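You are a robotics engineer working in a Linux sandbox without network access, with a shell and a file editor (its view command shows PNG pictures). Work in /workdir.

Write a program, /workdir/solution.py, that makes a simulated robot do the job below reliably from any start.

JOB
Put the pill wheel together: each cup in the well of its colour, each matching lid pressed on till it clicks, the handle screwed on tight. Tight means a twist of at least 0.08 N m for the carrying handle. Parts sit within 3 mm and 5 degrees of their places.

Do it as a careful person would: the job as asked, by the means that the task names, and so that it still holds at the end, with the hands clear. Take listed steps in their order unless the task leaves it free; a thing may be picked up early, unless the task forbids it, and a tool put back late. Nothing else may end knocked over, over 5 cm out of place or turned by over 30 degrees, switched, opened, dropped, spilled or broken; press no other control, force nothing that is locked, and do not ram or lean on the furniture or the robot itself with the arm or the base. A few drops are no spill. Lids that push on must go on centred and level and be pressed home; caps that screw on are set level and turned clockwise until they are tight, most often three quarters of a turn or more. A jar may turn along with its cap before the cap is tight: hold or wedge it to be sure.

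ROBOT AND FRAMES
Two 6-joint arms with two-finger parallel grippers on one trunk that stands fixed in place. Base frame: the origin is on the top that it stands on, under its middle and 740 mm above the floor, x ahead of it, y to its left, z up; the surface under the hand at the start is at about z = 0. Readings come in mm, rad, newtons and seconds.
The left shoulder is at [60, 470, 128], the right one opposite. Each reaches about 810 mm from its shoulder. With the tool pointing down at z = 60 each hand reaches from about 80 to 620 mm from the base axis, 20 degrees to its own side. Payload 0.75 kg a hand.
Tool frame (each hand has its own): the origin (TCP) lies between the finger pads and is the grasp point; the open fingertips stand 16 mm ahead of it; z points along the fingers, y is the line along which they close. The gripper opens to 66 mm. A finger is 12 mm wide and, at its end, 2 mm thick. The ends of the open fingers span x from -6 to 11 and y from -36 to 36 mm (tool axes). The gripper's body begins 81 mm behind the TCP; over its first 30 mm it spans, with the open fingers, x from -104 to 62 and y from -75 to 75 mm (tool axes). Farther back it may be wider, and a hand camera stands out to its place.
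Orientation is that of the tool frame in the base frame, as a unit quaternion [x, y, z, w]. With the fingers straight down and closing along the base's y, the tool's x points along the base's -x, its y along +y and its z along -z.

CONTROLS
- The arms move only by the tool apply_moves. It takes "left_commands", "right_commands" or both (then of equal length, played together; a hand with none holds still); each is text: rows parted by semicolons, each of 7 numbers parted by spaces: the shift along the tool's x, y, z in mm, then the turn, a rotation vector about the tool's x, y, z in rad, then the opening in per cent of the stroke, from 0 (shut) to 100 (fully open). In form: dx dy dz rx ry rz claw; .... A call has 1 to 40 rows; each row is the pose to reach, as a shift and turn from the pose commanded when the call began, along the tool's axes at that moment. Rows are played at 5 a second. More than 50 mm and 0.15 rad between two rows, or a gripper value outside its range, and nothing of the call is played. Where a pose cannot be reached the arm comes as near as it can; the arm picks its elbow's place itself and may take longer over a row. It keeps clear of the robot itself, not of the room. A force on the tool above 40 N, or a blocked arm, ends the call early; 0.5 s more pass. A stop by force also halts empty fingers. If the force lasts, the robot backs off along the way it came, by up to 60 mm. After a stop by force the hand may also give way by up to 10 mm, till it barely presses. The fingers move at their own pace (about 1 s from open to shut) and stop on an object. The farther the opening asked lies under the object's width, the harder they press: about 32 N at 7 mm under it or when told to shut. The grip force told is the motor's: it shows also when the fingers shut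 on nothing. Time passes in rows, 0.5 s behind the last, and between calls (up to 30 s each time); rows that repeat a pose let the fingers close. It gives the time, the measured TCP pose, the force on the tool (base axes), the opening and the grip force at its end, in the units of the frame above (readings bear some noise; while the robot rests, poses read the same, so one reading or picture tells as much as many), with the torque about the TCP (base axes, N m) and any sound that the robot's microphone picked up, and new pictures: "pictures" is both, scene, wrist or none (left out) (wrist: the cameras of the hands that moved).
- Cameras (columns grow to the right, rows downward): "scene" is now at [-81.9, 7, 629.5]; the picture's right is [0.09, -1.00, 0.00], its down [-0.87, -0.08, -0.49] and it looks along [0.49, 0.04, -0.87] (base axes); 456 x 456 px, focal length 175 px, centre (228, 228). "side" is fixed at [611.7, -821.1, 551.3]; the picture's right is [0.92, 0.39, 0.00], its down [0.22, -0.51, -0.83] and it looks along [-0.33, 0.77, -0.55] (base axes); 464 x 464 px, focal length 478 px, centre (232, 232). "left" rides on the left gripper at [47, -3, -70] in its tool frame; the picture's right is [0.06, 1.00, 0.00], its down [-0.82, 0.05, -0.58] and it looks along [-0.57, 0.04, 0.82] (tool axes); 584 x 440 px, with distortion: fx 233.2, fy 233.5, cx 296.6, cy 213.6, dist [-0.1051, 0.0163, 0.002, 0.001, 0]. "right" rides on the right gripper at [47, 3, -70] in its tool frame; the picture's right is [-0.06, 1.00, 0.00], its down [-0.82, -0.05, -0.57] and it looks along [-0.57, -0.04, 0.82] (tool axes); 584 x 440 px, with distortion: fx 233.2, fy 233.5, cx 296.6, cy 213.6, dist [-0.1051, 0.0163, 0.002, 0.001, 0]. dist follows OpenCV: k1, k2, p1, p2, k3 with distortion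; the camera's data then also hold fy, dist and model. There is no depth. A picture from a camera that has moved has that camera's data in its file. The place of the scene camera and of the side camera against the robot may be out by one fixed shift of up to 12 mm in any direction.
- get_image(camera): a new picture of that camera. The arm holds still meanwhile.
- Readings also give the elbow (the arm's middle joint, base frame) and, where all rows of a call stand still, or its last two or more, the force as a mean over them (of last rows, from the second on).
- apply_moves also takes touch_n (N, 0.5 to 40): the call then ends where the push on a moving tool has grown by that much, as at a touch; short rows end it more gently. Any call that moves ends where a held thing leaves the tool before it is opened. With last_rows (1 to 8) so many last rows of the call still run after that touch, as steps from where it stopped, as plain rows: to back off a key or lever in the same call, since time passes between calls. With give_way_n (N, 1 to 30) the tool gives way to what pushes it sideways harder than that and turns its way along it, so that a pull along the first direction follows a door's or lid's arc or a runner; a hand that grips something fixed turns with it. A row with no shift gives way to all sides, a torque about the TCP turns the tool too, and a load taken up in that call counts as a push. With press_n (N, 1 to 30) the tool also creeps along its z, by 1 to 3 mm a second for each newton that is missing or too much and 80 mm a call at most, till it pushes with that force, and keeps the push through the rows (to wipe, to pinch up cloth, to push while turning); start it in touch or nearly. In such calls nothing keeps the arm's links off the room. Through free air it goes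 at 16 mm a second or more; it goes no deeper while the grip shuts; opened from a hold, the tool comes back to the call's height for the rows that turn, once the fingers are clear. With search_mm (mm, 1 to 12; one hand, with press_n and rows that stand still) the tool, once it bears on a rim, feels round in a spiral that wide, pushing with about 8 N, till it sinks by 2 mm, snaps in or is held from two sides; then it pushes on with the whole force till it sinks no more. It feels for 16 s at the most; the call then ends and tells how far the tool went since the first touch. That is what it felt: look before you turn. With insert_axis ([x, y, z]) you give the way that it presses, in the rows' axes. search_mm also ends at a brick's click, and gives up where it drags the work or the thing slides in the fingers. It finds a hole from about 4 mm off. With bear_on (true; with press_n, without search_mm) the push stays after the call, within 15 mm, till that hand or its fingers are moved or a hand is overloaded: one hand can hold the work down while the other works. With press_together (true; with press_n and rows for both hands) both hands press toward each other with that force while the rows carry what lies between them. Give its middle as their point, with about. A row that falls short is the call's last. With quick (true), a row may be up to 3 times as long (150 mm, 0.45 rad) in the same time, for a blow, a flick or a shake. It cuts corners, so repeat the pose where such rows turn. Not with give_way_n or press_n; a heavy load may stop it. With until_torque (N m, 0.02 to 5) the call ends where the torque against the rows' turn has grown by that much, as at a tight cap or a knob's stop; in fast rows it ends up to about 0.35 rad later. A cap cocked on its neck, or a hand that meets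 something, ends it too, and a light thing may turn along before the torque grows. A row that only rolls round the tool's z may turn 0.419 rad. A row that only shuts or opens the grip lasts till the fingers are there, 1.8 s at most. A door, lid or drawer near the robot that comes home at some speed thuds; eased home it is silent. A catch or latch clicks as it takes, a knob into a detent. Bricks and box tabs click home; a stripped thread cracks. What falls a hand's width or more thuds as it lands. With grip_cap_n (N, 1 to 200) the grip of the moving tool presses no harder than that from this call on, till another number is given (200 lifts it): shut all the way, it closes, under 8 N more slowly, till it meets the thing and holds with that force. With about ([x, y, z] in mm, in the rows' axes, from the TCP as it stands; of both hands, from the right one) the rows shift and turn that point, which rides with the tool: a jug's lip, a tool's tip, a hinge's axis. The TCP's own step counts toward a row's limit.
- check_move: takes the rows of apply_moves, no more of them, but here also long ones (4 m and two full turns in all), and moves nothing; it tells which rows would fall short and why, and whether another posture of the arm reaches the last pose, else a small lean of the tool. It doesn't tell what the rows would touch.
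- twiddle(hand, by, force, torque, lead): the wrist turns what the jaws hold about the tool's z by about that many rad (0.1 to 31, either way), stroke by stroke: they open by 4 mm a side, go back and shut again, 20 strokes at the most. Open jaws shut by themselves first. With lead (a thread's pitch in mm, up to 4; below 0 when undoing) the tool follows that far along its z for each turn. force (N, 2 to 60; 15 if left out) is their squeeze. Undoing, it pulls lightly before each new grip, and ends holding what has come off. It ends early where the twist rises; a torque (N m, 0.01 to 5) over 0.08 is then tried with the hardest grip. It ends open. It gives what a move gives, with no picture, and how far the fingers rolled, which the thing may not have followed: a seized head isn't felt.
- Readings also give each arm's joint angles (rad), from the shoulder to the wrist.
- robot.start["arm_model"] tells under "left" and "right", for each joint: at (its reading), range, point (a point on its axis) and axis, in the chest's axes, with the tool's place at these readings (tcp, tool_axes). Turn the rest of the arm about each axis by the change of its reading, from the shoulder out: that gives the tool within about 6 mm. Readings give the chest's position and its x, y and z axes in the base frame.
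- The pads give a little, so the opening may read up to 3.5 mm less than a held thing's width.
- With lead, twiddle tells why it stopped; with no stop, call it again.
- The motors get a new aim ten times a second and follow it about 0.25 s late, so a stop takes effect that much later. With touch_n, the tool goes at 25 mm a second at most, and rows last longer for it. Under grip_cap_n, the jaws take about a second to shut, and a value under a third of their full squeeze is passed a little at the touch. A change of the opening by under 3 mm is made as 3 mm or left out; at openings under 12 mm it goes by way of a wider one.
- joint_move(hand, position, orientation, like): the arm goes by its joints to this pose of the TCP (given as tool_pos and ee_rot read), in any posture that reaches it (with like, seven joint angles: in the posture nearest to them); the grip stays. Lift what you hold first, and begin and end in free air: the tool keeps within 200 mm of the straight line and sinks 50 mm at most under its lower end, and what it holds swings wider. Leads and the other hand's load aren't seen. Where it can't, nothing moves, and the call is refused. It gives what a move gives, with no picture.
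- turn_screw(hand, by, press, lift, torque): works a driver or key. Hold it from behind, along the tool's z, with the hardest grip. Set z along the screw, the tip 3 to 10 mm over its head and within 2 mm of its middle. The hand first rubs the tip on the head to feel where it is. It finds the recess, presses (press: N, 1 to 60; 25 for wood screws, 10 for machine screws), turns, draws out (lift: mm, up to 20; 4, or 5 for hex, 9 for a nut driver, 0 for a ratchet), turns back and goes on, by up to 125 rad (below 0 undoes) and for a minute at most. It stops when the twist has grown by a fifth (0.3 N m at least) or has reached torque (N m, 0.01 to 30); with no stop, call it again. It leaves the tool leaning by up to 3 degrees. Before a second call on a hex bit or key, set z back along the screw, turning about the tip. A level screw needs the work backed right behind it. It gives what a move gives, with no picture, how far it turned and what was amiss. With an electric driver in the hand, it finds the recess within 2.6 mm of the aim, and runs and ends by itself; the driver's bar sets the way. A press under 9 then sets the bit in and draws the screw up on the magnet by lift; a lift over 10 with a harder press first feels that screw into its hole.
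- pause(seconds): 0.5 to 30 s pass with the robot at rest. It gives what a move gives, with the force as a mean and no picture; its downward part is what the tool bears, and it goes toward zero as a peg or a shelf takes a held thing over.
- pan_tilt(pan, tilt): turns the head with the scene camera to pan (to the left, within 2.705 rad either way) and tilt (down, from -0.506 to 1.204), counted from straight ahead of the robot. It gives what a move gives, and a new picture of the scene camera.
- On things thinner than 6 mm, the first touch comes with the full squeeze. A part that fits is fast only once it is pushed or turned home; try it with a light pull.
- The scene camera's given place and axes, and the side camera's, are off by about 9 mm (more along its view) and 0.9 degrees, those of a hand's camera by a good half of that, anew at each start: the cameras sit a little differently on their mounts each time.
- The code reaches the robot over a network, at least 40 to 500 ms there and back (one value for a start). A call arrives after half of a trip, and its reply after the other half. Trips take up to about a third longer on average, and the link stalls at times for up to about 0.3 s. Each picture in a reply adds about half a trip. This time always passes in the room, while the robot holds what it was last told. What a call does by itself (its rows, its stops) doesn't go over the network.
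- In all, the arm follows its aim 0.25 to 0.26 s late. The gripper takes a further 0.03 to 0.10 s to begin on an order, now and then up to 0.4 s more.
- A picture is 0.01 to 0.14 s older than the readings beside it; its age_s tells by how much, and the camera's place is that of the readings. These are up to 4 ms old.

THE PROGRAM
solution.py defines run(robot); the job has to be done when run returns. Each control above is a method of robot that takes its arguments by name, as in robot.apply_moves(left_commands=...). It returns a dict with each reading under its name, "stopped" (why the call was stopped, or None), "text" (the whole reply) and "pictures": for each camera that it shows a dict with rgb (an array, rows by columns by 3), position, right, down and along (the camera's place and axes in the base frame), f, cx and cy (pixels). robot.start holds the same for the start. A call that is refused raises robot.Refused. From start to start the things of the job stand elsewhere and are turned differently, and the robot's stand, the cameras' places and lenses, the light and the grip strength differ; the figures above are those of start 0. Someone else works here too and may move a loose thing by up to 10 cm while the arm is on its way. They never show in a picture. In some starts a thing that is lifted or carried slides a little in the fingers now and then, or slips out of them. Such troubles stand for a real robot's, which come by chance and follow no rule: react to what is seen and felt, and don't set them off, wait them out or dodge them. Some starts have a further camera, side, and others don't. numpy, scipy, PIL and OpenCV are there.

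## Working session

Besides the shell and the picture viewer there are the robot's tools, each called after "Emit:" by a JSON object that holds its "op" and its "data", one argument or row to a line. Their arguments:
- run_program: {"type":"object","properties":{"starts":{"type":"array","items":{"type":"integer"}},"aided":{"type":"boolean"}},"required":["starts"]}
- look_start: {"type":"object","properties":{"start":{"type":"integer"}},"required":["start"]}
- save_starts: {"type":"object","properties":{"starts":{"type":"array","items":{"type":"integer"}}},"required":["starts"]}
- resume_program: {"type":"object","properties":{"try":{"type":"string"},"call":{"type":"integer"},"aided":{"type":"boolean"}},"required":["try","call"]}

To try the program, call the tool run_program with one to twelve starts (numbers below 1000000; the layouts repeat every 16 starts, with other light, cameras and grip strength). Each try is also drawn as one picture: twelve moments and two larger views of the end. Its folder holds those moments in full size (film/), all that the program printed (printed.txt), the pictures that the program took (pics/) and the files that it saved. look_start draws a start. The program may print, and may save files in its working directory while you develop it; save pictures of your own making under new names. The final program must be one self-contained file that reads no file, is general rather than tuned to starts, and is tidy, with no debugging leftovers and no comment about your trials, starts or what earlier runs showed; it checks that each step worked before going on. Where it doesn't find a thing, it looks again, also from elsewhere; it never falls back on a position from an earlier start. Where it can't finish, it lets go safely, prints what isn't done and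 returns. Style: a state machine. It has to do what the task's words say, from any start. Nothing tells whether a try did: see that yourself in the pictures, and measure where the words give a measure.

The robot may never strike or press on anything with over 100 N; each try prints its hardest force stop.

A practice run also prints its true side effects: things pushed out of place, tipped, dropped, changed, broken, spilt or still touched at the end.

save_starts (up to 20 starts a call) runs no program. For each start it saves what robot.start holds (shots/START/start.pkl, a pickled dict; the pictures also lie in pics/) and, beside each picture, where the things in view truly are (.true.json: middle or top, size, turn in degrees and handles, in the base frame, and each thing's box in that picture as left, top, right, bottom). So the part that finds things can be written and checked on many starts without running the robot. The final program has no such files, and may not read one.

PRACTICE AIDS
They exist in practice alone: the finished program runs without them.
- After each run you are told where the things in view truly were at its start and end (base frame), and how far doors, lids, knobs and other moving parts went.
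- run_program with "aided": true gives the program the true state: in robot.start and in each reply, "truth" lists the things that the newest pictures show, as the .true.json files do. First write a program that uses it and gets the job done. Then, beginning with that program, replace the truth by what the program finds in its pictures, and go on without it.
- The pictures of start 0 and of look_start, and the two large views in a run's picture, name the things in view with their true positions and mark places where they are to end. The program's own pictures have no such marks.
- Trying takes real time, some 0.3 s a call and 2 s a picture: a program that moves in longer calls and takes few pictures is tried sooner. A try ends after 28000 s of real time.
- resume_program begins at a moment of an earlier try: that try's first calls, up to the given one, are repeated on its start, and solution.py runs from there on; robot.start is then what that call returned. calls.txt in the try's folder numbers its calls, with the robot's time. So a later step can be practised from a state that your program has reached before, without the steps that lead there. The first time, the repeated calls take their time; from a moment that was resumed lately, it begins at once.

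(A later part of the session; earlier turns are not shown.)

```bash
cd /workdir && ls -la . src dev && wc -l src/*.py && cat dev/build.sh dev/logger.py && cat src/a_head.py
```

```text
.:
total 72
drwxr-xr-x  9 agent agent  4096 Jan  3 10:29 .
drwxr-xr-x 22 root  root   4096 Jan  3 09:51 ..
drwxr-xr-x  2 agent agent  4096 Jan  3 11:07 __pycache__
drwxr-xr-x  2 agent agent  4096 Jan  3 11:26 dev
drwxr-xr-x  2 agent agent  4096 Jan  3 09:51 pics
drwxr-xr-x 32 agent agent  4096 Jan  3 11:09 runs
drwxr-xr-x 18 agent agent  4096 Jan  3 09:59 shots
-rw-r--r--  1 agent agent 36656 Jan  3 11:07 solution.py
drwxr-xr-x  2 agent agent  4096 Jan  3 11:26 src
drwxr-xr-x  3 agent agent  4096 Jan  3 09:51 start0

dev:
total 60172
drwxr-xr-x 2 agent agent    4096 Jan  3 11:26 .
drwxr-xr-x 9 agent agent    4096 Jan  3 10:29 ..
-rw-r--r-- 1 agent agent 1328758 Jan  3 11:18 a.png
-rw-r--r-- 1 agent agent     757 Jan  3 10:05 an1.py
-rw-r--r-- 1 agent agent     820 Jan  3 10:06 an2.py
-rw-r--r-- 1 agent agent    1171 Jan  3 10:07 an3.py
-rw-r--r-- 1 agent agent    1806 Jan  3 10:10 an4.py
-rw-r--r-- 1 agent agent    1605 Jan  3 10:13 an5.py
-rw-r--r-- 1 agent agent     662 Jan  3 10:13 an6.py
-rw-r--r-- 1 agent agent     508 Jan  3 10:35 an7.py
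-rw-r--r-- 1 agent agent    1017 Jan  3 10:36 an8.py
-rw-r--r-- 1 agent agent 3592184 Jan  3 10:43 b.png
-rwxr-xr-x 1 agent agent     189 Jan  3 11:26 build.sh
-rw-r--r-- 1 agent agent    1229 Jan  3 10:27 c1.py
-rw-r--r-- 1 agent agent 5687722 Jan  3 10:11 cal.pkl
-rw-r--r-- 1 agent agent    1180 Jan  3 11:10 data.py
-rw-r--r-- 1 agent agent    5564 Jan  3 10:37 e1.py
-rw-r--r-- 1 agent agent    1081 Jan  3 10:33 e2.py
-rw-r--r-- 1 agent agent    3960 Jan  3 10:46 e3.py
-rw-r--r-- 1 agent agent    1646 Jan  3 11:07 e4.py
-rw-r--r-- 1 agent agent    3505 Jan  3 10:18 fing.py
-rw-r--r-- 1 agent agent    2570 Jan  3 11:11 h1.py
-rw-r--r-- 1 agent agent    1532 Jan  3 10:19 hue.py
-rw-r--r-- 1 agent agent    1338 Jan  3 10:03 kin.py
-rw-r--r-- 1 agent agent    1006 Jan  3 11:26 lib.py
-rw-r--r-- 1 agent agent    1043 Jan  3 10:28 logger.py
-rw-r--r-- 1 agent agent 2981303 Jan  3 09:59 m_left_0.png
-rw-r--r-- 1 agent agent 3520252 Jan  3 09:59 m_left_1.png
-rw-r--r-- 1 agent agent 3231978 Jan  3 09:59 m_left_2.png
-rw-r--r-- 1 agent agent 3299723 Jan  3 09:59 m_left_3.png
-rw-r--r-- 1 agent agent 3237660 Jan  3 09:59 m_right_0.png
-rw-r--r-- 1 agent agent 3400984 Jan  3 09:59 m_right_1.png
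-rw-r--r-- 1 agent agent 2838542 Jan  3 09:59 m_right_2.png
-rw-r--r-- 1 agent agent 3384393 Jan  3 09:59 m_right_3.png
-rw-r--r-- 1 agent agent 3088527 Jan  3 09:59 m_scene_0.png
-rw-r--r-- 1 agent agent 3123486 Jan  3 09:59 m_scene_1.png
-rw-r--r-- 1 agent agent 2867868 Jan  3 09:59 m_scene_2.png
-rw-r--r-- 1 agent agent 3019625 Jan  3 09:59 m_scene_3.png
-rw-r--r-- 1 agent agent 3170847 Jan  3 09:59 m_side_0.png
-rw-r--r-- 1 agent agent 3192914 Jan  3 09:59 m_side_1.png
-rw-r--r-- 1 agent agent 3115229 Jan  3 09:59 m_side_2.png
-rw-r--r-- 1 agent agent 3345693 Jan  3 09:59 m_side_3.png
-rw-r--r-- 1 agent agent     806 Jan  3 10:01 mont.py
-rw-r--r-- 1 agent agent     737 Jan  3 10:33 r1.py
-rw-r--r-- 1 agent agent     853 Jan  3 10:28 replay.py
-rw-r--r-- 1 agent agent     895 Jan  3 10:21 t1.py
-rw-r--r-- 1 agent agent    1637 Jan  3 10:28 t2.py
-rw-r--r-- 1 agent agent    1312 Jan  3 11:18 t3.py
-rw-r--r-- 1 agent agent     663 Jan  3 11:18 t4.py
-rw-r--r-- 1 agent agent    1175 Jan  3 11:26 t5.py
-rw-r--r-- 1 agent agent    1274 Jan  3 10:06 vis0.py
-rw-r--r-- 1 agent agent    3874 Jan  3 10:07 wheelcal.py
-rw-r--r-- 1 agent agent     846 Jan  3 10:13 xs.pkl

src:
total 100
drwxr-xr-x 2 agent agent  4096 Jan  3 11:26 .
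drwxr-xr-x 9 agent agent  4096 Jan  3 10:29 ..
-rw-r--r-- 1 agent agent  4737 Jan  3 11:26 a_head.py
-rw-r--r-- 1 agent agent 21312 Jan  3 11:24 b_vision.py
-rw-r--r-- 1 agent agent 12561 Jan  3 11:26 c_arm.py
-rw-r--r-- 1 agent agent  4341 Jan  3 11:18 d_table.py
-rw-r--r-- 1 agent agent 10040 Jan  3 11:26 e_plan.py
-rw-r--r-- 1 agent agent 21679 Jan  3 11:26 f_job.py
  134 src/a_head.py
  423 src/b_vision.py
  252 src/c_arm.py
   84 src/d_table.py
  190 src/e_plan.py
  501 src/f_job.py
 1584 total
#!/bin/bash
# usage: build.sh [driver...]   (dev build with logger)
cd /workdir; cat src/[a-z]_*.py "$@" dev/logger.py > solution.py; python3 -m py_compile solution.py && wc -l solution.py


# ---- development only
import pickle as _pickle, traceback as _traceback
class _Logged:
    def __init__(self, robot):
        self._robot, self.start, self.Refused, self.log = robot, robot.start, robot.Refused, []
        self.log.append(("start", {}, robot.start))
    def __getattr__(self, name):
        method = getattr(self._robot, name)
        def call(**kw):
            try:
                reply = method(**kw)
            except self._robot.Refused as e:
                self.log.append((name, kw, {"refused": str(e)})); raise
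            slim = dict(reply)
            if reply.get("pictures"):
                slim["pictures"] = {k: {**v, "rgb": cv2.imencode(".png", v["rgb"])[1]} for k, v in reply["pictures"].items()}
            self.log.append((name, kw, slim))
            return reply
        return call
_run = run
def run(robot):
    logged = _Logged(robot)
    try:
        _run(logged)
    except Exception:
        print(_traceback.format_exc())
    finally:
        _pickle.dump(logged.log, open("log.pkl", "wb"))
"""Puts the weekly pill wheel together: cups, then lids, then the carrying handle.

The head camera maps the table and the hand cameras measure each part by fitting its outline.
Every sight of the wheel also refines a model of each arm's joint and camera errors.
Lengths are in mm, angles in rad, poses are 4 x 4 matrices in the base frame unless noted.
"""
from collections import Counter, namedtuple

import cv2
import numpy as np
from scipy.optimize import linear_sum_assignment
from scipy.spatial.transform import Rotation

COLOURS = ("red", "orange", "yellow", "green", "teal", "blue", "purple")
HUES = np.array([2.0, 21.0, 44.0, 110.0, 185.0, 227.0, 273.0])
HUE_SPREAD = np.array([12.0, 13.0, 15.0, 28.0, 20.0, 20.0, 22.0])
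WHITE, IVORY, BLACK = -1, -2, -3  # the plate, the handle, the fingers

# The wheel; its frame has x toward the red well, and the colours follow clockwise.
PLATE_RADIUS, PLATE_TOP = 104.3, 9.0
RING_OUTER, RING_INNER, RING_TOP = 21.8, 18.75, 21.0
STUD_TOP = 21.0
LID_SEAT = 31.0
WELLS = np.array([[66.0 * np.cos(a), 66.0 * np.sin(a), PLATE_TOP]
                  for a in -2 * np.pi / 7 * np.arange(7)])

# Loose parts as (radius, height) profiles, each with its origin in the middle of its foot.
PROFILES = {
    "cup": ((17.4, 0.0), (18.0, 0.7), (18.0, 39.4), (17.5, 40.0)),
    "lid": ((21.0, 0.0), (21.0, 12.4), (20.4, 13.0)),
    "handle": ((15.0, 0.0), (15.0, 4.0), (8.5, 14.0), (8.5, 54.0), (16.2, 60.0), (16.2, 76.0), (12.2, 80.0)),
}
HEIGHT = {kind: profile[-1][1] for kind, profile in PROFILES.items()}
RADIUS = {kind: max(r for r, _ in profile) for kind, profile in PROFILES.items()}

Part = namedtuple("Part", "kind colour")
HANDLE = Part("handle", IVORY)
PARTS = [Part(kind, colour) for kind in ("cup", "lid") for colour in range(7)] + [HANDLE]

# The gripper, in the tool frame. Finger points give y from the finger's inner face.
STROKE = 66.0
FINGERTIP = np.array([3.4, 0.0, 16.0])
FINGER_OUTLINE = np.array([[-16.7, 6.3, -66.0], [-26.0, 6.8, -51.0], [-1.5, 0.0, 16.0],
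                           [8.4, 0.0, 16.0], [8.4, 1.7, 16.0], [15.65, 19.3, -22.0],
                           [29.0, 22.0, -46.0], [29.0, 70.0, -46.0], [-16.7, 70.0, -66.0]])

# The arms: waist, shoulder, elbow, forearm twist, wrist pitch, wrist roll.
UPPER_ARM, FOREARM, HAND, ELBOW_CRANK = 305.88, 300.03, 199.7, 0.196
REAL_JOINTS = [0, 1, 3, 4, 5, 6]
STIFFNESS = np.array([43.0, 265.0, 227.0, 10.0, 37.0, 10.0])  # N m per rad
SLIGHT_TURN = np.array([2.0, 5.0, 4.0, 5.0, 4.0, 5.0]) / 1000  # too little to reverse a joint for
PARKED = np.array([0.0, -0.3, 1.8, 0.0, 1.5, 0.0])
ROBOT_BODY = ((0, 0, 55, 80), (-12, 0, 30, 200), (-35, 0, 32, 700),  # x, y, radius, height
              (60, 470, 105, 40), (60, 470, 72, 330), (60, -470, 105, 40), (60, -470, 72, 330))
UP = np.array([0.0, 0.0, 1.0])


# ---------------------------------------------------------------- geometry

def rotation(vector):
    return cv2.Rodrigues(np.asarray(vector, float))[0]


def turn_of(matrix):
    return Rotation.from_matrix(matrix[:3, :3]).as_rotvec()


def pose(position=(0, 0, 0), matrix=np.eye(3)):
    result = np.eye(4)
    result[:3, :3], result[:3, 3] = matrix, position
    return result


def about_y(angle):
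    return pose(matrix=rotation([0, angle, 0]))


def about_z(angle):
    return pose(matrix=rotation([0, 0, angle]))


def nudge(step):
    """The pose for a shift and a rotation vector."""
    return pose(step[:3], rotation(step[3:]))


def step_of(frame):
    return np.r_[frame[:3, 3], turn_of(frame)]


def inverse(frame):
    return pose(-frame[:3, :3].T @ frame[:3, 3], frame[:3, :3].T)


def carry(frame, points):
    return np.asarray(points, float) @ frame[:3, :3].T + frame[:3, 3]


def raised(frame, height):
    return pose(UP * height) @ frame


def norm(vectors):
    return np.linalg.norm(vectors, axis=-1)


def wrap(angle):
    return (angle + np.pi) % (2 * np.pi) - np.pi


def bearing(vector):
    return np.arctan2(vector[1], vector[0])


def circle(radius, height, at=(0, 0), count=48):
    angles = np.linspace(0, 2 * np.pi, count, endpoint=False)
    return np.c_[at[0] + radius * np.cos(angles), at[1] + radius * np.sin(angles),
                 np.full(count, height)]


def lathe(profile, at=(0, 0, 0)):
    return np.vstack([circle(r, z + at[2], at) for r, z in profile])


def derivative(function, size, delta=1e-4):
    """The Jacobian at zero of a function of a vector."""
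    base = function(np.zeros(size))
    return np.stack([(function(d) - base) / delta for d in np.eye(size) * delta], axis=-1)


def spread(shift, height, tilt, spin):
    """A covariance for the pose of a round thing, in its own frame."""
    return np.diag(np.square([shift, shift, height, tilt, tilt, spin]))
```

```bash
cd /workdir && cat src/b_vision.py
```

```text
# ---------------------------------------------------------------- pictures

Body = namedtuple("Body", "colour pieces hole", defaults=((),))
Fit = namedtuple("Fit", "frame covariance support count")
Sighting = namedtuple("Sighting", "overlap frame")


class Picture:
    """A white-balanced picture with its camera model, colour classes and hidden pixels."""

    def __init__(self, data, frame=None):
        self.focal = np.array([data["f"], data.get("fy", data["f"])])
        self.centre = np.array([data["cx"], data["cy"]])
        self.distortion = np.asarray(data.get("dist", np.zeros(5)), float)
        self.frame = self.stated_frame(data) if frame is None else frame
        rgb = data["rgb"].astype(np.float32)
        self.shape = rgb.shape[:2]
        self.hidden = np.zeros(self.shape, np.uint8)
        tint, self.level = self.neutral(rgb)
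        self.rgb = rgb / tint
        self.smooth = cv2.GaussianBlur(self.rgb, (0, 0), 0.6)
        hue, self.saturation, self.value = cv2.split(cv2.cvtColor(self.smooth, cv2.COLOR_RGB2HSV))
        off = np.abs((hue[..., None] - HUES.astype(np.float32) + 180) % 360 - 180)
        nearest = off.argmin(-1)
        vivid = (self.saturation > 0.27) & (self.saturation * self.value > 0.1 * self.level)
        self.classes = np.where(vivid & (off.min(-1) < HUE_SPREAD[nearest]), nearest, WHITE)

    @staticmethod
    def stated_frame(data):
        axes = np.column_stack([data["right"], data["down"], data["along"]])
        return pose(data["position"], Rotation.from_matrix(axes).as_matrix())

    def neutral(self, rgb):
        """The tint and the brightness of the table top."""
        pixels = np.stack(np.meshgrid(np.arange(2, self.shape[1], 5), np.arange(2, self.shape[0], 5)), -1)
        samples = rgb[pixels[..., 1], pixels[..., 0]]
        table = on_table(self.on_level(pixels, 0.0))
        samples = samples[table] if table.sum() > 200 else samples.reshape(-1, 3)
        brightness = samples.mean(1)
        usable = (brightness > 0.55 * np.percentile(brightness, 80)) & (samples.max(1) < 250)
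        if usable.sum() > 50:
            samples, brightness = samples[usable], brightness[usable]
        tints = samples / np.maximum(brightness, 1)[:, None]
        near = np.ones(len(tints), bool)
        for width in (0.3, 0.15, 0.08):
            distance = norm(tints - np.median(tints[near], axis=0))
            near = distance <= max(width, distance.min())
        return np.median(tints[near], axis=0).clip(0.3), float(np.median(brightness[near]))

    def pixels(self, points):
        """Projects points given in the camera's frame."""
        flat = points[..., :2] / np.maximum(points[..., 2:], 1.0)
        return self.distort(flat.clip(-8, 8)) * self.focal + self.centre

    def distort(self, flat):
        k1, k2, p1, p2, k3 = self.distortion
        x, y = flat[..., 0], flat[..., 1]
        r = np.minimum(x * x + y * y, 5.0)
        gain = 1 + r * (k1 + r * (k2 + r * k3))
        return np.stack([x * gain + 2 * p1 * x * y + p2 * (r + 2 * x * x),
                         y * gain + 2 * p2 * x * y + p1 * (r + 2 * y * y)], -1)

    def project(self, points):
        return self.pixels(carry(inverse(self.frame), points))

    def on_level(self, pixels, height):
        """Where the rays through these pixels meet a level plane."""
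        wanted = (np.asarray(pixels, float) - self.centre) / self.focal
        flat = wanted
        for _ in range(10):
            flat = flat + wanted - self.distort(flat)
        rays = np.concatenate([flat, np.ones_like(flat[..., :1])], -1) @ self.frame[:3, :3].T
        origin = self.frame[:3, 3]
        return origin + rays * (height - origin[2]) / np.minimum(rays[..., 2:], -1e-3)

    def usable(self, pixels, margin=2):
        inside = ((pixels >= margin) & (pixels < np.array(self.shape[::-1]) - 1 - margin)).all(-1)
        return inside & (lookup(self.hidden, pixels) == 0)

    def cover(self, points, canvas=None, value=1):
        """Paints the convex outline of points in the base frame, by default as hidden."""
        canvas = self.hidden if canvas is None else canvas
        hull = cv2.convexHull(np.round(self.project(points) * 8).astype(np.int32))
        cv2.fillConvexPoly(canvas, hull, int(value), shift=3)
        return canvas

    def hide_fingers(self, tool, opening):
        corners = FINGER_OUTLINE + [0, opening / 2, 0]
        outline = np.vstack([np.linspace(a, b, 6) for a, b in zip(corners, np.roll(corners, -1, 0))])
        for side in (-1, 1):
            polygon = np.round(self.project(carry(tool, outline * [1, side, 1]))).astype(np.int32)
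            cv2.fillPoly(self.hidden, [polygon], 1)
            cv2.polylines(self.hidden, [polygon], True, 1, 3)
        self.hidden[int(0.9 * self.shape[0]):] = 1


def on_table(points):
    return (points[..., 0] > -50) & (points[..., 0] < 720) & (np.abs(points[..., 1]) < 660)


def lookup(image, pixels):
    columns = np.round(pixels[..., 0]).clip(0, image.shape[1] - 1).astype(int)
    return image[np.round(pixels[..., 1]).clip(0, image.shape[0] - 1).astype(int), columns]


def sample(image, pixels):
    pixels = pixels.astype(np.float32)
    return cv2.remap(image, pixels[..., 0], pixels[..., 1], cv2.INTER_LINEAR)


def chroma_axis(colour):
    rgb = cv2.cvtColor(np.float32([[[HUES[colour], 1, 1]]]), cv2.COLOR_HSV2RGB)[0, 0]
    return (rgb - rgb.mean()) / norm(rgb - rgb.mean())


# ---------------------------------------------------------------- fitting outlines

def silhouette(picture, frame, piece, spacing=3.5):
    """Points along the outline of a convex piece, with their pixels and outward normals."""
    seen = carry(inverse(picture.frame) @ frame, piece)
    if seen[:, 2].min() < 8:
        return np.zeros((0, 3)), np.zeros((0, 2)), np.zeros((0, 2))
    hull = cv2.convexHull((seen[:, :2] / seen[:, 2:]).astype(np.float32), returnPoints=False).ravel()
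    hull = np.r_[hull, hull[0]]
    corners = picture.pixels(seen[hull])
    lengths = np.r_[0, np.cumsum(norm(np.diff(corners, axis=0)))]
    at = np.linspace(0, lengths[-1], int(np.clip(lengths[-1] / spacing, 12, 300)), endpoint=False)
    points = np.stack([np.interp(at, lengths, piece[hull, i]) for i in range(3)], -1)
    pixels = picture.project(carry(frame, points))
    along = np.roll(pixels, -1, 0) - np.roll(pixels, 1, 0)
    normals = np.c_[along[:, 1], -along[:, 0]] / np.maximum(norm(along), 1e-6)[:, None]
    return points, pixels, normals * np.sign(np.sum(normals * (pixels - pixels.mean(0))))


def visible_outlines(picture, frame, bodies, ground=None):
    """Yields (colour, points, pixels, normals) where a body stands out against plain background."""
    owner = np.zeros(picture.shape, np.uint8)
    distance = [norm(carry(frame, body.pieces[0].mean(0)) - picture.frame[:3, 3]) for body in bodies]
    for index in np.argsort(distance)[::-1]:
        shape = np.zeros_like(owner)
        for piece in bodies[index].pieces:
            picture.cover(carry(frame, piece), shape)
        if len(bodies[index].hole):
            upper, lower = (picture.cover(carry(frame, rim), np.zeros_like(owner)) for rim in bodies[index].hole)
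            shape &= ~(upper & lower)
        owner[shape > 0] = index + 1
    edges = [(index + 1, body.colour, piece, 1) for index, body in enumerate(bodies) for piece in body.pieces]
    edges += [(index + 1, body.colour, rim, -1) for index, body in enumerate(bodies) for rim in body.hole]
    edges += [] if ground is None else [(0, WHITE, ground, 1)]
    for label, colour, piece, outward in edges:
        points, pixels, normals = silhouette(picture, frame, piece)
        normals = normals * outward
        keep = lookup(owner, pixels - 1.5 * normals) == label
        for gap in (1.5, 3.5):
            keep &= lookup(owner, pixels + gap * normals) == 0
        for gap in (-2.5, 2.5):
            keep &= picture.usable(pixels + gap * normals)
        if keep.any():
            yield colour, points[keep], pixels[keep], normals[keep]


def find_edges(picture, colour, pixels, normals, reach):
    """Searches along the normals for the edge of a body. Returns offsets and which were found."""
    offsets = np.arange(-reach - 2.0, reach + 2.01, 0.5)
    path = pixels[:, None] + normals[:, None] * offsets[:, None]
    profile = sample(picture.rgb, path)
    brightness = profile.mean(2)
    chroma = norm(profile - brightness[..., None])
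    vividness = chroma / (brightness + 0.1 * picture.level)
    inner, outer = np.s_[:, :-8], np.s_[:, 8:]
    if colour == BLACK:
        signal = -brightness
        valid = brightness[inner] < 0.7 * brightness[outer]
    elif colour == IVORY:
        tones = np.log(sample(picture.smooth, path) + 0.2 * picture.level) * picture.level
        change = np.diff(tones, axis=1, prepend=tones[:, :1])
        signal = -np.cumsum(norm(change) - 0.2 * change.sum(2), axis=1)
        valid = (vividness[inner] < 0.25) & (norm(tones[inner] - tones[outer]) > 0.06 * picture.level)
    elif colour == WHITE:
        signal = brightness
        valid = ((brightness[inner] > 1.08 * brightness[outer]) & (brightness[outer] > 0.25 * picture.level)
                 & (vividness[inner] < 0.2) & (vividness[outer] < 0.2))
    else:
        signal = profile @ chroma_axis(colour)
        valid = ((signal[inner] > 0.9 * chroma[inner]) & (vividness[inner] > 0.2)
                 & (vividness[outer] < 0.45 * vividness[inner]) & (signal[outer] < 0.5 * signal[inner]))
    usable = picture.usable(path, 0)
    valid &= usable[inner] & usable[outer]
    drop = (signal[:, 3:-5] - signal[:, 5:-3]) * valid * (1 - 0.4 * (offsets[4:-4] / reach) ** 2)
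    best, rows = drop.argmax(1), np.arange(len(pixels))
    window = signal[rows[:, None], best[:, None] + np.arange(9)]
    weight = np.maximum(window[:, :-1] - window[:, 1:], 0) ** 2 + 1e-9
    exact = offsets[best + 4] + weight @ (0.5 * np.arange(8) - 1.75) / weight.sum(1)
    return exact, drop[rows, best] > 0.02 * picture.level


def adjust(project, step, prior, pixels, normals, reach):
    """Robustly moves projected points onto edges. Returns the step, its covariance, the misses."""
    def miss(trial):
        return np.sum((project(trial) - pixels) * normals, axis=1)

    slope = derivative(lambda d: miss(step + d), len(step))
    known = np.linalg.inv(prior)
    for scale in np.geomspace(max(reach / 2, 0.6), max(reach / 7, 0.5), 5):
        error = miss(step)
        weight = 1 / (1 + (error / scale) ** 2) / max(scale, 1.0) ** 2
        covariance = np.linalg.inv(known + slope.T @ (slope * weight[:, None]))
        step = step - covariance @ (slope.T @ (weight * error) + known @ step)
    return step, covariance, miss(step)


def fit_outline(picture, guess, prior, bodies, reaches, ground=None):
    """The pose of known bodies near a guess; the search narrows through the reaches (pixels)."""
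    step, covariance, matched, expected = np.zeros(6), prior, 0, 1
    for reach in reaches:
        found, expected = [], 0
        for colour, points, pixels, normals in visible_outlines(picture, guess @ nudge(step), bodies, ground):
            offsets, ok = find_edges(picture, colour, pixels, normals, reach)
            found.append(np.c_[points, pixels + normals * offsets[:, None], normals][ok])
            expected += len(points)
        found = np.vstack(found + [np.zeros((0, 7))])
        if len(found) < 6:
            return Fit(guess, prior, 0.0, 0)
        step, covariance, misses = adjust(
            lambda trial: picture.project(carry(guess @ nudge(trial), found[:, :3])),
            step, prior, found[:, 3:5], found[:, 5:], reach)
        matched = int(np.sum(np.abs(misses) < 1.0))
    return Fit(guess @ nudge(step), covariance, matched / expected, matched)


def fit_fingers(picture, tool, opening):
    """The pose of the fingers in a hand picture, as a step from the assumed tool pose."""
    spans = ((2, 1, 0.04, 0.7, 20), (3, 2, 0.2, 0.8, 8), (5, 4, 0.3, 0.95, 20))
    corners = FINGER_OUTLINE + [0, opening / 2, 0]
    points, ahead = (np.vstack([(corners[a] + np.linspace(start + lead, end + lead, count)[:, None]
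                                 * (corners[b] - corners[a])) * [1, side, 1]
                                for side in (-1, 1) for a, b, start, end, count in spans])
                     for lead in (0.0, 0.01))
    sides = np.repeat([1, -1], len(points) // 2)[:, None]
    prior = np.diag(np.square([7, 7, 7, 0.012, 0.012, 0.012]))
    step, covariance, support = np.zeros(6), prior, 0.0
    for reach in (40, 30, 16, 8, 4, 3):
        frame = tool @ nudge(step)
        pixels = picture.project(carry(frame, points))
        along = picture.project(carry(frame, ahead)) - pixels
        normals = sides * np.c_[along[:, 1], -along[:, 0]] / norm(along)[:, None]
        offsets, ok = find_edges(picture, BLACK, pixels, normals, reach)
        if ok.sum() < 20:
            return Fit(np.eye(4), prior, 0.0, 0)
        step, covariance, misses = adjust(
            lambda trial: picture.project(carry(tool @ nudge(trial), points[ok])),
            step, prior, (pixels + normals * offsets[:, None])[ok], normals[ok], reach)
        support = np.sum(np.abs(misses) < 1.0) / len(points)
    return Fit(nudge(step), covariance, support, int(ok.sum()))


PLATE_RIM = circle(PLATE_RADIUS, PLATE_TOP - 1.4, count=120)


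def pieces_of(kind):
    """A part's shape as convex pieces."""
    profile = PROFILES[kind]
    return [lathe(span) for span in ((profile[:3], profile[2:4], profile[3:]) if kind == "handle" else (profile,))]


def body_of(part):
    return Body(part.colour, pieces_of(part.kind))


def seat_of(part):
    """Where a part's foot belongs, in the wheel's frame."""
    if part == HANDLE:
        return UP * PLATE_TOP
    return WELLS[part.colour] + UP * LID_SEAT * (part.kind == "lid")


def wheel_bodies(fitted):
    """The seven wells with what they hold."""
    bodies = []
    for colour, well in enumerate(WELLS):
        pieces = [np.vstack([circle(RING_OUTER, z, well) for z in (PLATE_TOP, RING_TOP)])]
        hole = [circle(RING_INNER, z, well) for z in (PLATE_TOP, RING_TOP - 1.2)]
        held = [lathe(PROFILES[part.kind], seat_of(part)) for part in PARTS if part in fitted and part.colour == colour]
        bodies.append(Body(colour, pieces + held, () if held else hole))
    return bodies


# ---------------------------------------------------------------- finding things

def top_view(picture, image, grid, height):
    """An image resampled as seen from above on a level plane; zero where it isn't seen."""
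    points = np.dstack([grid, np.full(grid.shape[:2], height)])
    seen = carry(inverse(picture.frame), points)
    pixels = picture.pixels(seen)
    visible = picture.usable(pixels, 0) & (seen[..., 2] > 0.4 * norm(seen))
    return sample(image.astype(np.float32), pixels) * visible


def table_grid(centre, half_size, cell):
    ticks = np.arange(-half_size, half_size + cell / 2, cell)
    return np.dstack(np.meshgrid(centre[0] + ticks, centre[1] + ticks, indexing="ij"))


def search_wheel(picture, centre, half_size, fitted, cell=2.5):
    """The pose where most wells show their colours, and a score for each well."""
    grid = table_grid(centre, half_size + 95, cell)
    radius = norm(table_grid((0, 0), 30, cell))
    brightness = picture.rgb.mean(2)
    chroma = picture.rgb - brightness[..., None]
    responses = []
    for colour in range(7):
        along = chroma @ chroma_axis(colour)
        across = np.sqrt(np.maximum(np.sum(chroma ** 2, axis=2) - along ** 2, 0))
        strength = ((along - 2.0 * across) / (brightness + 0.1 * picture.level) / 0.25).clip(0, 1)
        filled = Part("cup", colour) in fitted
        top = PLATE_TOP + HEIGHT["cup"] - 3 if filled else RING_TOP - 2
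        footprint = np.minimum(*(top_view(picture, strength, grid, z) for z in (PLATE_TOP + 3, top)))
        solid = (radius < 19) if filled else (radius > 17.5) & (radius < 23)
        clear = (radius > 26) & (radius < 30) | ((radius < 11) & (not filled))
        kernel = solid / solid.sum() - 0.7 * clear / clear.sum()
        response = cv2.filter2D(footprint, -1, kernel.astype(np.float32))
        responses.append(np.sqrt(cv2.GaussianBlur(response, (0, 0), 2.0 / cell).clip(0)))
    border = int(round(70 / cell))
    rows, columns = np.array(grid.shape[:2]) - 2 * border
    best = (-1.0, None, None)
    for yaw in np.arange(0, 2 * np.pi, 0.05):
        shifts = border + np.round(carry(about_z(yaw), WELLS)[:, :2] / cell).astype(int)
        scores = np.array([r[i:i + rows, j:j + columns] for r, (i, j) in zip(responses, shifts)])
        total = scores.sum(0)
        i, j = np.unravel_index(total.argmax(), total.shape)
        if total[i, j] > best[0]:
            best = (total[i, j], pose([*grid[i + border, j + border], 0]) @ about_z(yaw), scores[:, i, j])
    return best[1:]


def find_sheets(picture, wheel, cell=5.0):
    """The outlines on the table of big pale things that stand at its far side."""
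    grid = table_grid((90, 0), 650, cell)
    busy = top_view(picture, (picture.value > 1.25 * picture.level) | (picture.classes != WHITE), grid, 0.0) > 0.5
    busy &= (norm(grid - wheel[:2, 3]) > PLATE_RADIUS + 25) & (np.abs(grid[..., 1]) < 540)
    busy[-1] = True
    busy = cv2.morphologyEx(busy.astype(np.uint8), cv2.MORPH_CLOSE, np.ones((3, 3), np.uint8))
    solid = cv2.fillPoly(np.zeros_like(busy), contours(busy), 1)
    solid = cv2.morphologyEx(solid, cv2.MORPH_OPEN, np.ones((9, 31), np.uint8))
    hulls = [cv2.convexHull(contour)[:, 0] for contour in contours(solid) if contour[:, 0, 1].max() == len(grid) - 1]
    return [grid[hull[:, 1], hull[:, 0]] for hull in hulls]


def contours(mask):
    return cv2.findContours(mask, cv2.RETR_EXTERNAL, cv2.CHAIN_APPROX_SIMPLE)[0]


def pale_mask(picture):
    """Where the picture is colourless and brighter than the table round about."""
    shrink = max(1.0, 130 * picture.focal[0] / picture.frame[2, 3] / 31)
    brightness = np.where(picture.hidden > 0, picture.level, picture.value).clip(0, 255).astype(np.uint8)
    small = cv2.resize(brightness, None, fx=1 / shrink, fy=1 / shrink, interpolation=cv2.INTER_AREA)
    background = cv2.resize(cv2.medianBlur(small, 31), picture.shape[::-1])
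    return (picture.value > 1.2 * np.maximum(background, 0.6 * picture.level)) & (picture.saturation < 0.38)


def blobs(picture, colour):
    """Filled masks of the patches of one colour."""
    shown = picture.hidden == 0
    mask = pale_mask(picture) if colour == IVORY else picture.classes == colour
    joiner = np.ones((3, 3) if colour == IVORY else (5, 5), np.uint8)
    for contour in contours(cv2.morphologyEx((mask & shown).astype(np.uint8), cv2.MORPH_CLOSE, joiner)):
        if cv2.contourArea(contour) >= 14:
            outline = contour if colour == IVORY else cv2.convexHull(contour)
            yield cv2.fillPoly(np.zeros(picture.shape, np.uint8), [outline], 1) & shown


def plain_around(picture, blob):
    """How much of a blob's surroundings looks like bare table."""
    near, far = (cv2.dilate(blob, np.ones((size, size), np.uint8)) for size in (7, 15))
    ring = (far > near) & (picture.hidden == 0)
    plain = (picture.classes[ring] == WHITE) & (np.abs(picture.value[ring] / picture.level - 0.9) < 0.45)
    return plain.sum() / max(len(plain), 1)


def centroid(mask):
    moments = cv2.moments(mask, True)
    return np.array([moments["m10"], moments["m01"]]) / max(moments["m00"], 1)


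def shape_mask(picture, frame, pieces):
    shape = np.zeros(picture.shape, np.uint8)
    for piece in pieces:
        picture.cover(carry(frame, piece), shape)
    return shape & (picture.hidden == 0)


def match_blob(picture, blob, pieces, attitude):
    """Shifts a shape over the table until it covers a blob."""
    middle = carry(attitude, np.vstack(pieces).mean(0))
    wanted = picture.on_level(centroid(blob), middle[2])
    frame = pose(wanted - middle) @ attitude
    for last in (False, False, True):
        shape = shape_mask(picture, frame, pieces)
        if last or not shape.any():
            shown = picture.usable(picture.project(carry(frame, np.vstack(pieces)))).mean()
            overlap = np.count_nonzero(shape & blob) / np.count_nonzero(shape | blob)
            return Sighting(overlap * min(1.0, 0.3 + shown), frame)
        frame = pose(wanted - picture.on_level(centroid(shape), middle[2])) @ frame


def lying(kind, yaw):
    return pose(UP * RADIUS[kind]) @ about_z(yaw) @ about_y(np.pi / 2) @ pose(-UP * HEIGHT[kind] / 2)


def match_part(picture, blob, kind, may_lie):
    """The best reading of a blob as a part that stands on the table, or else lies on it."""
    pieces = pieces_of(kind)
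    best = match_blob(picture, blob, pieces, np.eye(4))
    size = np.count_nonzero(blob) / max(np.count_nonzero(shape_mask(picture, best.frame, pieces)), 1)
    if not may_lie or best.overlap > 0.93 or not 0.3 < size < 3:
        return best
    match = lambda yaw: match_blob(picture, blob, pieces, lying(kind, yaw))
    overlap = lambda sighting: sighting.overlap
    rough = max(map(match, np.arange(0, 2 * np.pi if kind == "handle" else np.pi, np.pi / 8)), key=overlap)
    fine = max(map(match, bearing(rough.frame[:, 2]) + np.array([-0.16, -0.08, 0, 0.08, 0.16])), key=overlap)
    return fine if fine.overlap > best.overlap + 0.03 else best
```

```bash
cd /workdir && cat src/c_arm.py src/d_table.py
```

```text
# ---------------------------------------------------------------- arms

def forward(joints):
    """The tool's pose from the shoulder."""
    waist, shoulder, elbow, twist, pitch, roll = joints
    return (about_z(waist) @ about_y(shoulder + ELBOW_CRANK) @ pose(UP * UPPER_ARM)
            @ about_y(elbow - ELBOW_CRANK) @ pose(UP * FOREARM)
            @ about_z(twist) @ about_y(pitch) @ pose(UP * HAND) @ about_z(roll))


def joints_for(tool):
    """The joint angles for a tool pose given from the shoulder; the elbow stays up."""
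    wrist = tool[:3, 3] - HAND * tool[:3, 2]
    cosine = (wrist @ wrist - UPPER_ARM ** 2 - FOREARM ** 2) / (2 * UPPER_ARM * FOREARM)
    bend = np.arccos(np.clip(cosine, -1, 1))
    lean = np.arctan2(norm(wrist[:2]), wrist[2]) - np.arctan2(FOREARM * np.sin(bend),
                                                              UPPER_ARM + FOREARM * np.cos(bend))
    rest = (about_z(bearing(wrist)) @ about_y(lean + bend))[:3, :3].T @ tool[:3, :3]
    return np.array([bearing(wrist), lean - ELBOW_CRANK, bend + ELBOW_CRANK, bearing(rest[:, 2]),
                     np.arccos(np.clip(rest[2, 2], -1, 1)), np.arctan2(rest[2, 1], -rest[2, 0])])


class Interrupted(Exception):
    """A move ended early: by force, because a held thing was lost, or for lack of reach."""


class Arm:
    """One arm, moved by joint angles so that the play of each joint can be allowed for."""

    def __init__(self, robot, name):
        self.robot, self.name = robot, name
        start = robot.start
        self.shoulder = pose(np.add(start["arm_model"][name]["point"][1], start["chest position"]))
        side = -1 if name == "left" else 1
        self.mirror = np.array([side, 1, 1, side, 1, side])
        self.errors = np.zeros(12)
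        self.learned_lag = np.zeros((2, 6))
        self.wanted_opening, self.clicked = STROKE, False
        self.read(start)
        self.aim, self.aim_known = self.joints.copy(), False
        self.mount = inverse(self.stated(self.joints)) @ Picture.stated_frame(start["pictures"][name])

    def stated(self, joints):
        return self.shoulder @ forward(joints)

    def tool(self, errors=None):
        """Where the fingers truly are."""
        return self.stated(self.joints + (self.errors if errors is None else errors)[:6])

    def camera(self, errors=None):
        errors = self.errors if errors is None else errors
        return self.tool(errors) @ nudge(errors[6:]) @ self.mount

    def solve(self, tool):
        """The joint readings at which the fingers truly have this pose."""
        return joints_for(inverse(self.shoulder) @ tool) - self.errors[:6]

    def read(self, reply):
        """Takes in a reply; the finely read tool pose sharpens the coarsely read joints."""
        value = lambda key: np.array(reply[f"{self.name}_{key}"], float)
        joints = value("joint angles")[REAL_JOINTS] * self.mirror
        tool = inverse(pose(value("tool_pos"), Rotation.from_quat(value("ee_rot")).as_matrix()))
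        misfit = lambda d: np.r_[step_of(tool @ self.stated(joints + d)) / ([0.1] * 3 + [1e-3] * 3), d / 6e-4]
        self.joints = joints - np.linalg.lstsq(derivative(misfit, 6), misfit(np.zeros(6)), rcond=None)[0]
        self.opening = float(value("gripper_width"))
        self.force, self.torque, self.reply = value("contact_force"), value("torque"), reply
        self.clicked |= "snap" in str(reply.get("heard"))

    def lag(self, joints, rising):
        """How far each joint comes to rest from its command, by the way that it moved."""
        load = (norm(forward(joints)[:2, 3]) - 300) / 240
        usual = np.array([[2, 30 + 20 * load, 10 + 3 * load, 2, 5, 3],
                          [-2, -1 + 7 * load, -2 + 2 * load, -2, -3, -3]]) / 1000 + self.learned_lag
        return np.where(rising, usual[1], usual[0])

    def jump(self, joints):
        """Goes to these joint angles by an absolute command, which also makes the command known."""
        tool = self.stated(joints)
        reply = self.robot.joint_move(hand=self.name, position=tool[:3, 3].tolist(),
                                      orientation=Rotation.from_matrix(tool[:3, :3]).as_quat().tolist(),
                                      like=np.insert(joints * self.mirror, 2, 0.0).tolist())
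        self.read(reply)
        self.aim, self.aim_known = joints.copy(), not reply["stopped"]

    def play(self, commands, look=False, **options):
        """Sends joint commands as rows. Returns why the robot stopped, if it did."""
        for first in range(0, len(commands), 40):
            rows = commands[first:first + 40]
            origin, claw = inverse(self.stated(self.aim)), 100 * self.wanted_opening / STROKE
            text = ";".join(" ".join(f"{value:.5f}" for value in [*step_of(origin @ self.stated(row)), claw])
                            for row in rows)
            pictures = "wrist" if look and first + 40 >= len(commands) else "none"
            reply = self.robot.apply_moves(**{f"{self.name}_commands": text}, pictures=pictures, **options)
            self.read(reply)
            self.aim = rows[-1]
            stopped = reply["stopped"] or ("out of reach" if "out of reach" in reply["text"] else None)
            if stopped:
                self.aim, self.aim_known = self.joints.copy(), False
                return stopped
        return None

    def rows(self, start, end, pace, eased=True):
        """Joint commands from start to end, none more than pace (mm) from the one before."""
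        count = 1
        while True:
            shares = np.linspace(0, 1, count + 1)
            shares = 1 - (1 - shares) ** 1.5 if eased else shares
            path = start + shares[:, None] * (end - start)
            frames = [self.stated(joints) for joints in path]
            steps = np.array([step_of(inverse(a) @ b) for a, b in zip(frames, frames[1:])])
            excess = max(norm(steps[:, :3]).max() / pace, norm(steps[:, 3:]).max() / 0.14)
            if excess <= 1:
                return list(path[1:])
            count = max(count + 1, int(count * excess))

    def go(self, *goals, pace=40.0, look=False, free=True):
        """Moves through goals given as joint readings. In free air it learns the joints' lag."""
        commands, at, aim = [], self.joints, self.aim
        for goal in goals:
            rising, slight = goal > at, np.abs(goal - at) < SLIGHT_TURN
            taut = np.where(slight, aim, at - self.lag(at, rising))
            end = np.where(slight, aim + goal - at, goal - self.lag(goal, rising))
            commands += self.rows(aim, taut, 45.0, eased=False) + self.rows(taut, end, pace)
            before, at, aim = at, goal, end
        stopped = self.play(commands + [aim], look)
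        if stopped:
            raise Interrupted(stopped)
        if free:
            moved = np.where(rising, 1, -1) * (self.joints - before) > 2 * SLIGHT_TURN
            surprise = (self.joints - self.aim - self.lag(self.joints, rising)).clip(-0.01, 0.01)
            self.learned_lag[rising.astype(int), np.arange(6)] += 0.5 * surprise * moved

    def reach(self, tool, **options):
        self.go(self.solve(tool), **options)

    def follow(self, tools, newtons, **options):
        """Passes through close-set poses while pressing down. Returns why it stopped, if it did."""
        commands, at, lead = [], self.joints, self.aim - self.joints
        for joints in map(self.solve, tools):
            lead = np.clip(lead + 5 * (joints - at), -self.lag(joints, False), -self.lag(joints, True))
            commands += self.rows(commands[-1] if commands else self.aim,
                                  joints + lead + self.push(newtons, joints), 30.0, eased=False)
            at = joints
        return self.play(commands, **options)

    def set_fingers(self, opening, squeeze=200, look=False):
        self.wanted_opening = float(np.clip(opening, 0, STROKE))
        self.play([self.aim] * 4, look, grip_cap_n=squeeze)

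    @staticmethod
    def push(newtons, joints):
        """The change of the joint commands that presses straight down with this force."""
        sinking = derivative(lambda d: -forward(joints + d)[2, 3], 6) / 1000
        return newtons * sinking / STIFFNESS

    def picture(self):
        """The hand camera's picture of the present moment."""
        pictures = self.reply.get("pictures") or {}
        if self.name not in pictures:
            pictures = self.robot.get_image(camera=self.name)["pictures"]
        picture = Picture(pictures[self.name], self.camera())
        picture.hide_fingers(self.tool(), self.opening)
        return picture


def hand_attitude(heading, lean):
    """Fingers down, the camera behind as seen along heading, the fingertips leaning ahead."""
    return about_z(heading) @ about_y(np.pi - lean)


class Tracker:
    """A Kalman filter over the errors of both arms and the place of the wheel."""

    WHEEL = np.s_[24:27]
    LOCAL = spread(0.4, 0.4, 0.004, 0.004)

    def __init__(self, arms):
        self.state = np.zeros(27)
        joints, mount = [0.03, 0.012, 0.012, 0.04, 0.035, 0.02], [7, 7, 7, 0.012, 0.012, 0.012]
        self.covariance = np.diag(np.square((joints + mount) * 2 + [1, 1, 0.01]))
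        self.slots = {arm: np.s_[12 * index:12 * index + 12] for index, arm in enumerate(arms)}
        for arm, slot in self.slots.items():
            arm.errors = self.state[slot]

    def wheel(self, state=None):
        x, y, yaw = (self.state if state is None else state)[self.WHEEL]
        return pose([x, y, 0]) @ about_z(yaw)

    def place_wheel(self, frame):
        self.state[self.WHEEL] = *frame[:2, 3], bearing(frame[:, 0])
        self.loosen_wheel(30, 0.2)

    def loosen_wheel(self, shift, turn):
        self.covariance[self.WHEEL, self.WHEEL] += np.diag(np.square([shift, shift, turn]))

    def update(self, slope, prior, step, covariance):
        """Takes over what a fit made of a prediction with this slope and prior."""
        gain = self.covariance @ slope.T @ np.linalg.inv(prior)
        self.state += gain @ step
        self.covariance += gain @ (covariance - prior) @ gain.T

    def see_fingers(self, arm):
        """Finds how the camera sits on the hand."""
        picture = arm.picture()
        picture.hidden[:] = 0
        fit = fit_fingers(picture, arm.tool(), arm.opening)
        if fit.support > 0.6:
            mount = np.arange(27)[self.slots[arm]][6:]
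            self.state[mount] = step_of(inverse(fit.frame) @ nudge(self.state[mount]))
            self.covariance[np.ix_(mount, mount)] = 4 * fit.covariance + spread(0.3, 0.3, 0.002, 0.002)
        return fit.support > 0.6

    def prediction(self, arm):
        """How the wheel would seem displaced by each error, and the covariance of that."""
        back = inverse(self.wheel()) @ arm.camera()

        def displacement(change):
            state = self.state + change
            return step_of(back @ inverse(arm.camera(state[self.slots[arm]])) @ self.wheel(state))

        slope = derivative(displacement, 27)
        return slope, slope @ self.covariance @ slope.T + self.LOCAL

    def see_wheel(self, arm, picture, bodies, reaches=(12, 6, 3, 2)):
        """Fits the wheel near its expected place. Returns the fit, or None where it isn't there."""
        for loose in (False, True):
            picture.frame = arm.camera()
            slope, prior = self.prediction(arm)
            fit = fit_outline(picture, self.wheel(), prior, bodies, reaches, PLATE_RIM)
            if fit.support < 0.5 or fit.count < 60:
                return None
            step = step_of(inverse(self.wheel()) @ fit.frame)
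            if loose or step @ np.linalg.solve(prior, step) < 25:
                break
            self.loosen_wheel(10, 0.1)
        unmodelled = 0.03 * norm(step[:3]) + 3 * norm(step[3:])
        self.update(slope, prior, step, fit.covariance + unmodelled ** 2 * spread(1, 1, 0.005, 0.005))
        seen = inverse(picture.frame) @ fit.frame
        picture.frame = arm.camera()
        return fit._replace(frame=picture.frame @ seen)

    def recentre(self, arm, frame):
        """Starts the next fit from a rough sighting of the wheel."""
        level = [0, 1, 5]
        step = step_of(inverse(self.wheel()) @ frame)[level]
        slope, prior = self.prediction(arm)
        if step @ np.linalg.solve((prior + spread(6, 0, 0, 0.05))[np.ix_(level, level)], step) > 12:
            self.place_wheel(frame)
        else:
            prior = prior[np.ix_(level, level)]
            self.update(slope[level], prior, step, prior)

# ---------------------------------------------------------------- the table

def middle_of(part, frame):
    return carry(frame, UP * HEIGHT[part.kind] / 2)


class Table:
    """What is known of the things on the table."""

    def __init__(self, tracker):
        self.tracker = tracker
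        self.loose = {}
        self.fitted = set()
        self.sheets = []
        self.mirages = []

    def seat(self, part, wheel=None):
        return (self.tracker.wheel() if wheel is None else wheel) @ pose(seat_of(part))

    def obstacles(self, but=None):
        """Upright cylinders as rows of x, y, radius and height, without one part and its well."""
        rows = list(ROBOT_BODY) + [(*self.tracker.wheel()[:2, 3], PLATE_RADIUS, PLATE_TOP)]
        for part in PARTS:
            kind = part.kind
            if part in self.fitted and part.colour != getattr(but, "colour", None):
                foot = self.seat(part)[:3, 3]
                rows.append((*foot[:2], RADIUS[kind], foot[2] + HEIGHT[kind]))
            elif part in self.loose and part != but:
                frame = self.loose[part]
                top = carry(frame, lathe(PROFILES[kind]))[:, 2].max()
                rows += [(*carry(frame, UP * HEIGHT[kind] * share)[:2], RADIUS[kind], top) for share in (0.15, 0.5, 0.85)]
        for outline in self.sheets:
            front = outline[:, 0].min()
            rows += [(front + back, y, 30, height) for back, height in ((25, 70), (70, 150), (115, 260))
                     for y in np.arange(outline[:, 1].min(), outline[:, 1].max() + 20, 40)]
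        return np.array(rows)

    def hide_known(self, picture):
        """Hides the wheel and the sheet, whose colours could be taken for loose parts."""
        wheel = self.tracker.wheel()
        slack = 0.015 * norm(picture.frame[:3, 3] - wheel[:3, 3])
        shapes = [lathe(((PLATE_RADIUS + slack, 0), (PLATE_RADIUS + slack, RING_TOP)))]
        shapes += [lathe([(RADIUS[part.kind] + slack, z) for z in (0, HEIGHT[part.kind] + slack)], seat_of(part))
                   for part in self.fitted]
        for shape in shapes:
            picture.cover(carry(wheel, shape))
        for outline in self.sheets:
            picture.cover(np.c_[outline, np.zeros(len(outline))])

    def note(self, picture, around=None):
        """Updates the places of the loose parts in a head picture, or in a hand picture round a spot.

        Returns the parts that it found.
        """
        self.hide_known(picture)
        seen = set()
        for colour in (*range(7), IVORY):
            wanted = [part for part in PARTS if part.colour == colour and part not in self.fitted]
            readings = [[self.reading(picture, blob, part, around) for part in wanted]
                        for blob in (blobs(picture, colour) if wanted else ())]
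            scores = np.array([[score for score, _ in row] for row in readings]).reshape(len(readings), len(wanted))
            for row, column in zip(*linear_sum_assignment(scores, maximize=True)):
                if scores[row, column] > 0:
                    self.loose[wanted[column]] = readings[row][column][1]
                    seen.add(wanted[column])
        return seen

    def reading(self, picture, blob, part, around):
        """How well a blob passes for a part (zero if not at all), and the part's pose if so."""
        close, spot = around is not None, picture.on_level(centroid(blob), 15.0)
        moved = norm((spot - middle_of(part, self.loose[part]))[:2]) if part in self.loose else 0.0
        if not on_table(spot) or (close and (norm((spot - around)[:2]) > 170 or moved > 170)):
            return 0.0, None
        overlap, frame = match_part(picture, blob, part.kind, may_lie=close or part == HANDLE)
        least = (0.7 if part == HANDLE else 0.8) if close else 0.5
        brighter = np.log(np.median(picture.value[blob > 0]) / picture.level).clip(-0.6, 0.6)
        score = overlap + 0.5 * plain_around(picture, blob) + 0.3 * brighter * (-1 if part.kind == "cup" else 1)
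        if close:
            score += 0.15 * (moved < 35)
        else:
            score -= 0.3 * (spot[0] > 640 or abs(spot[1]) > 600)
            score -= 0.6 * any(other == part and norm((spot - place)[:2]) < 35 for other, place in self.mirages)
        return max(score - 0.7, 0.0) * (overlap > least), frame
```

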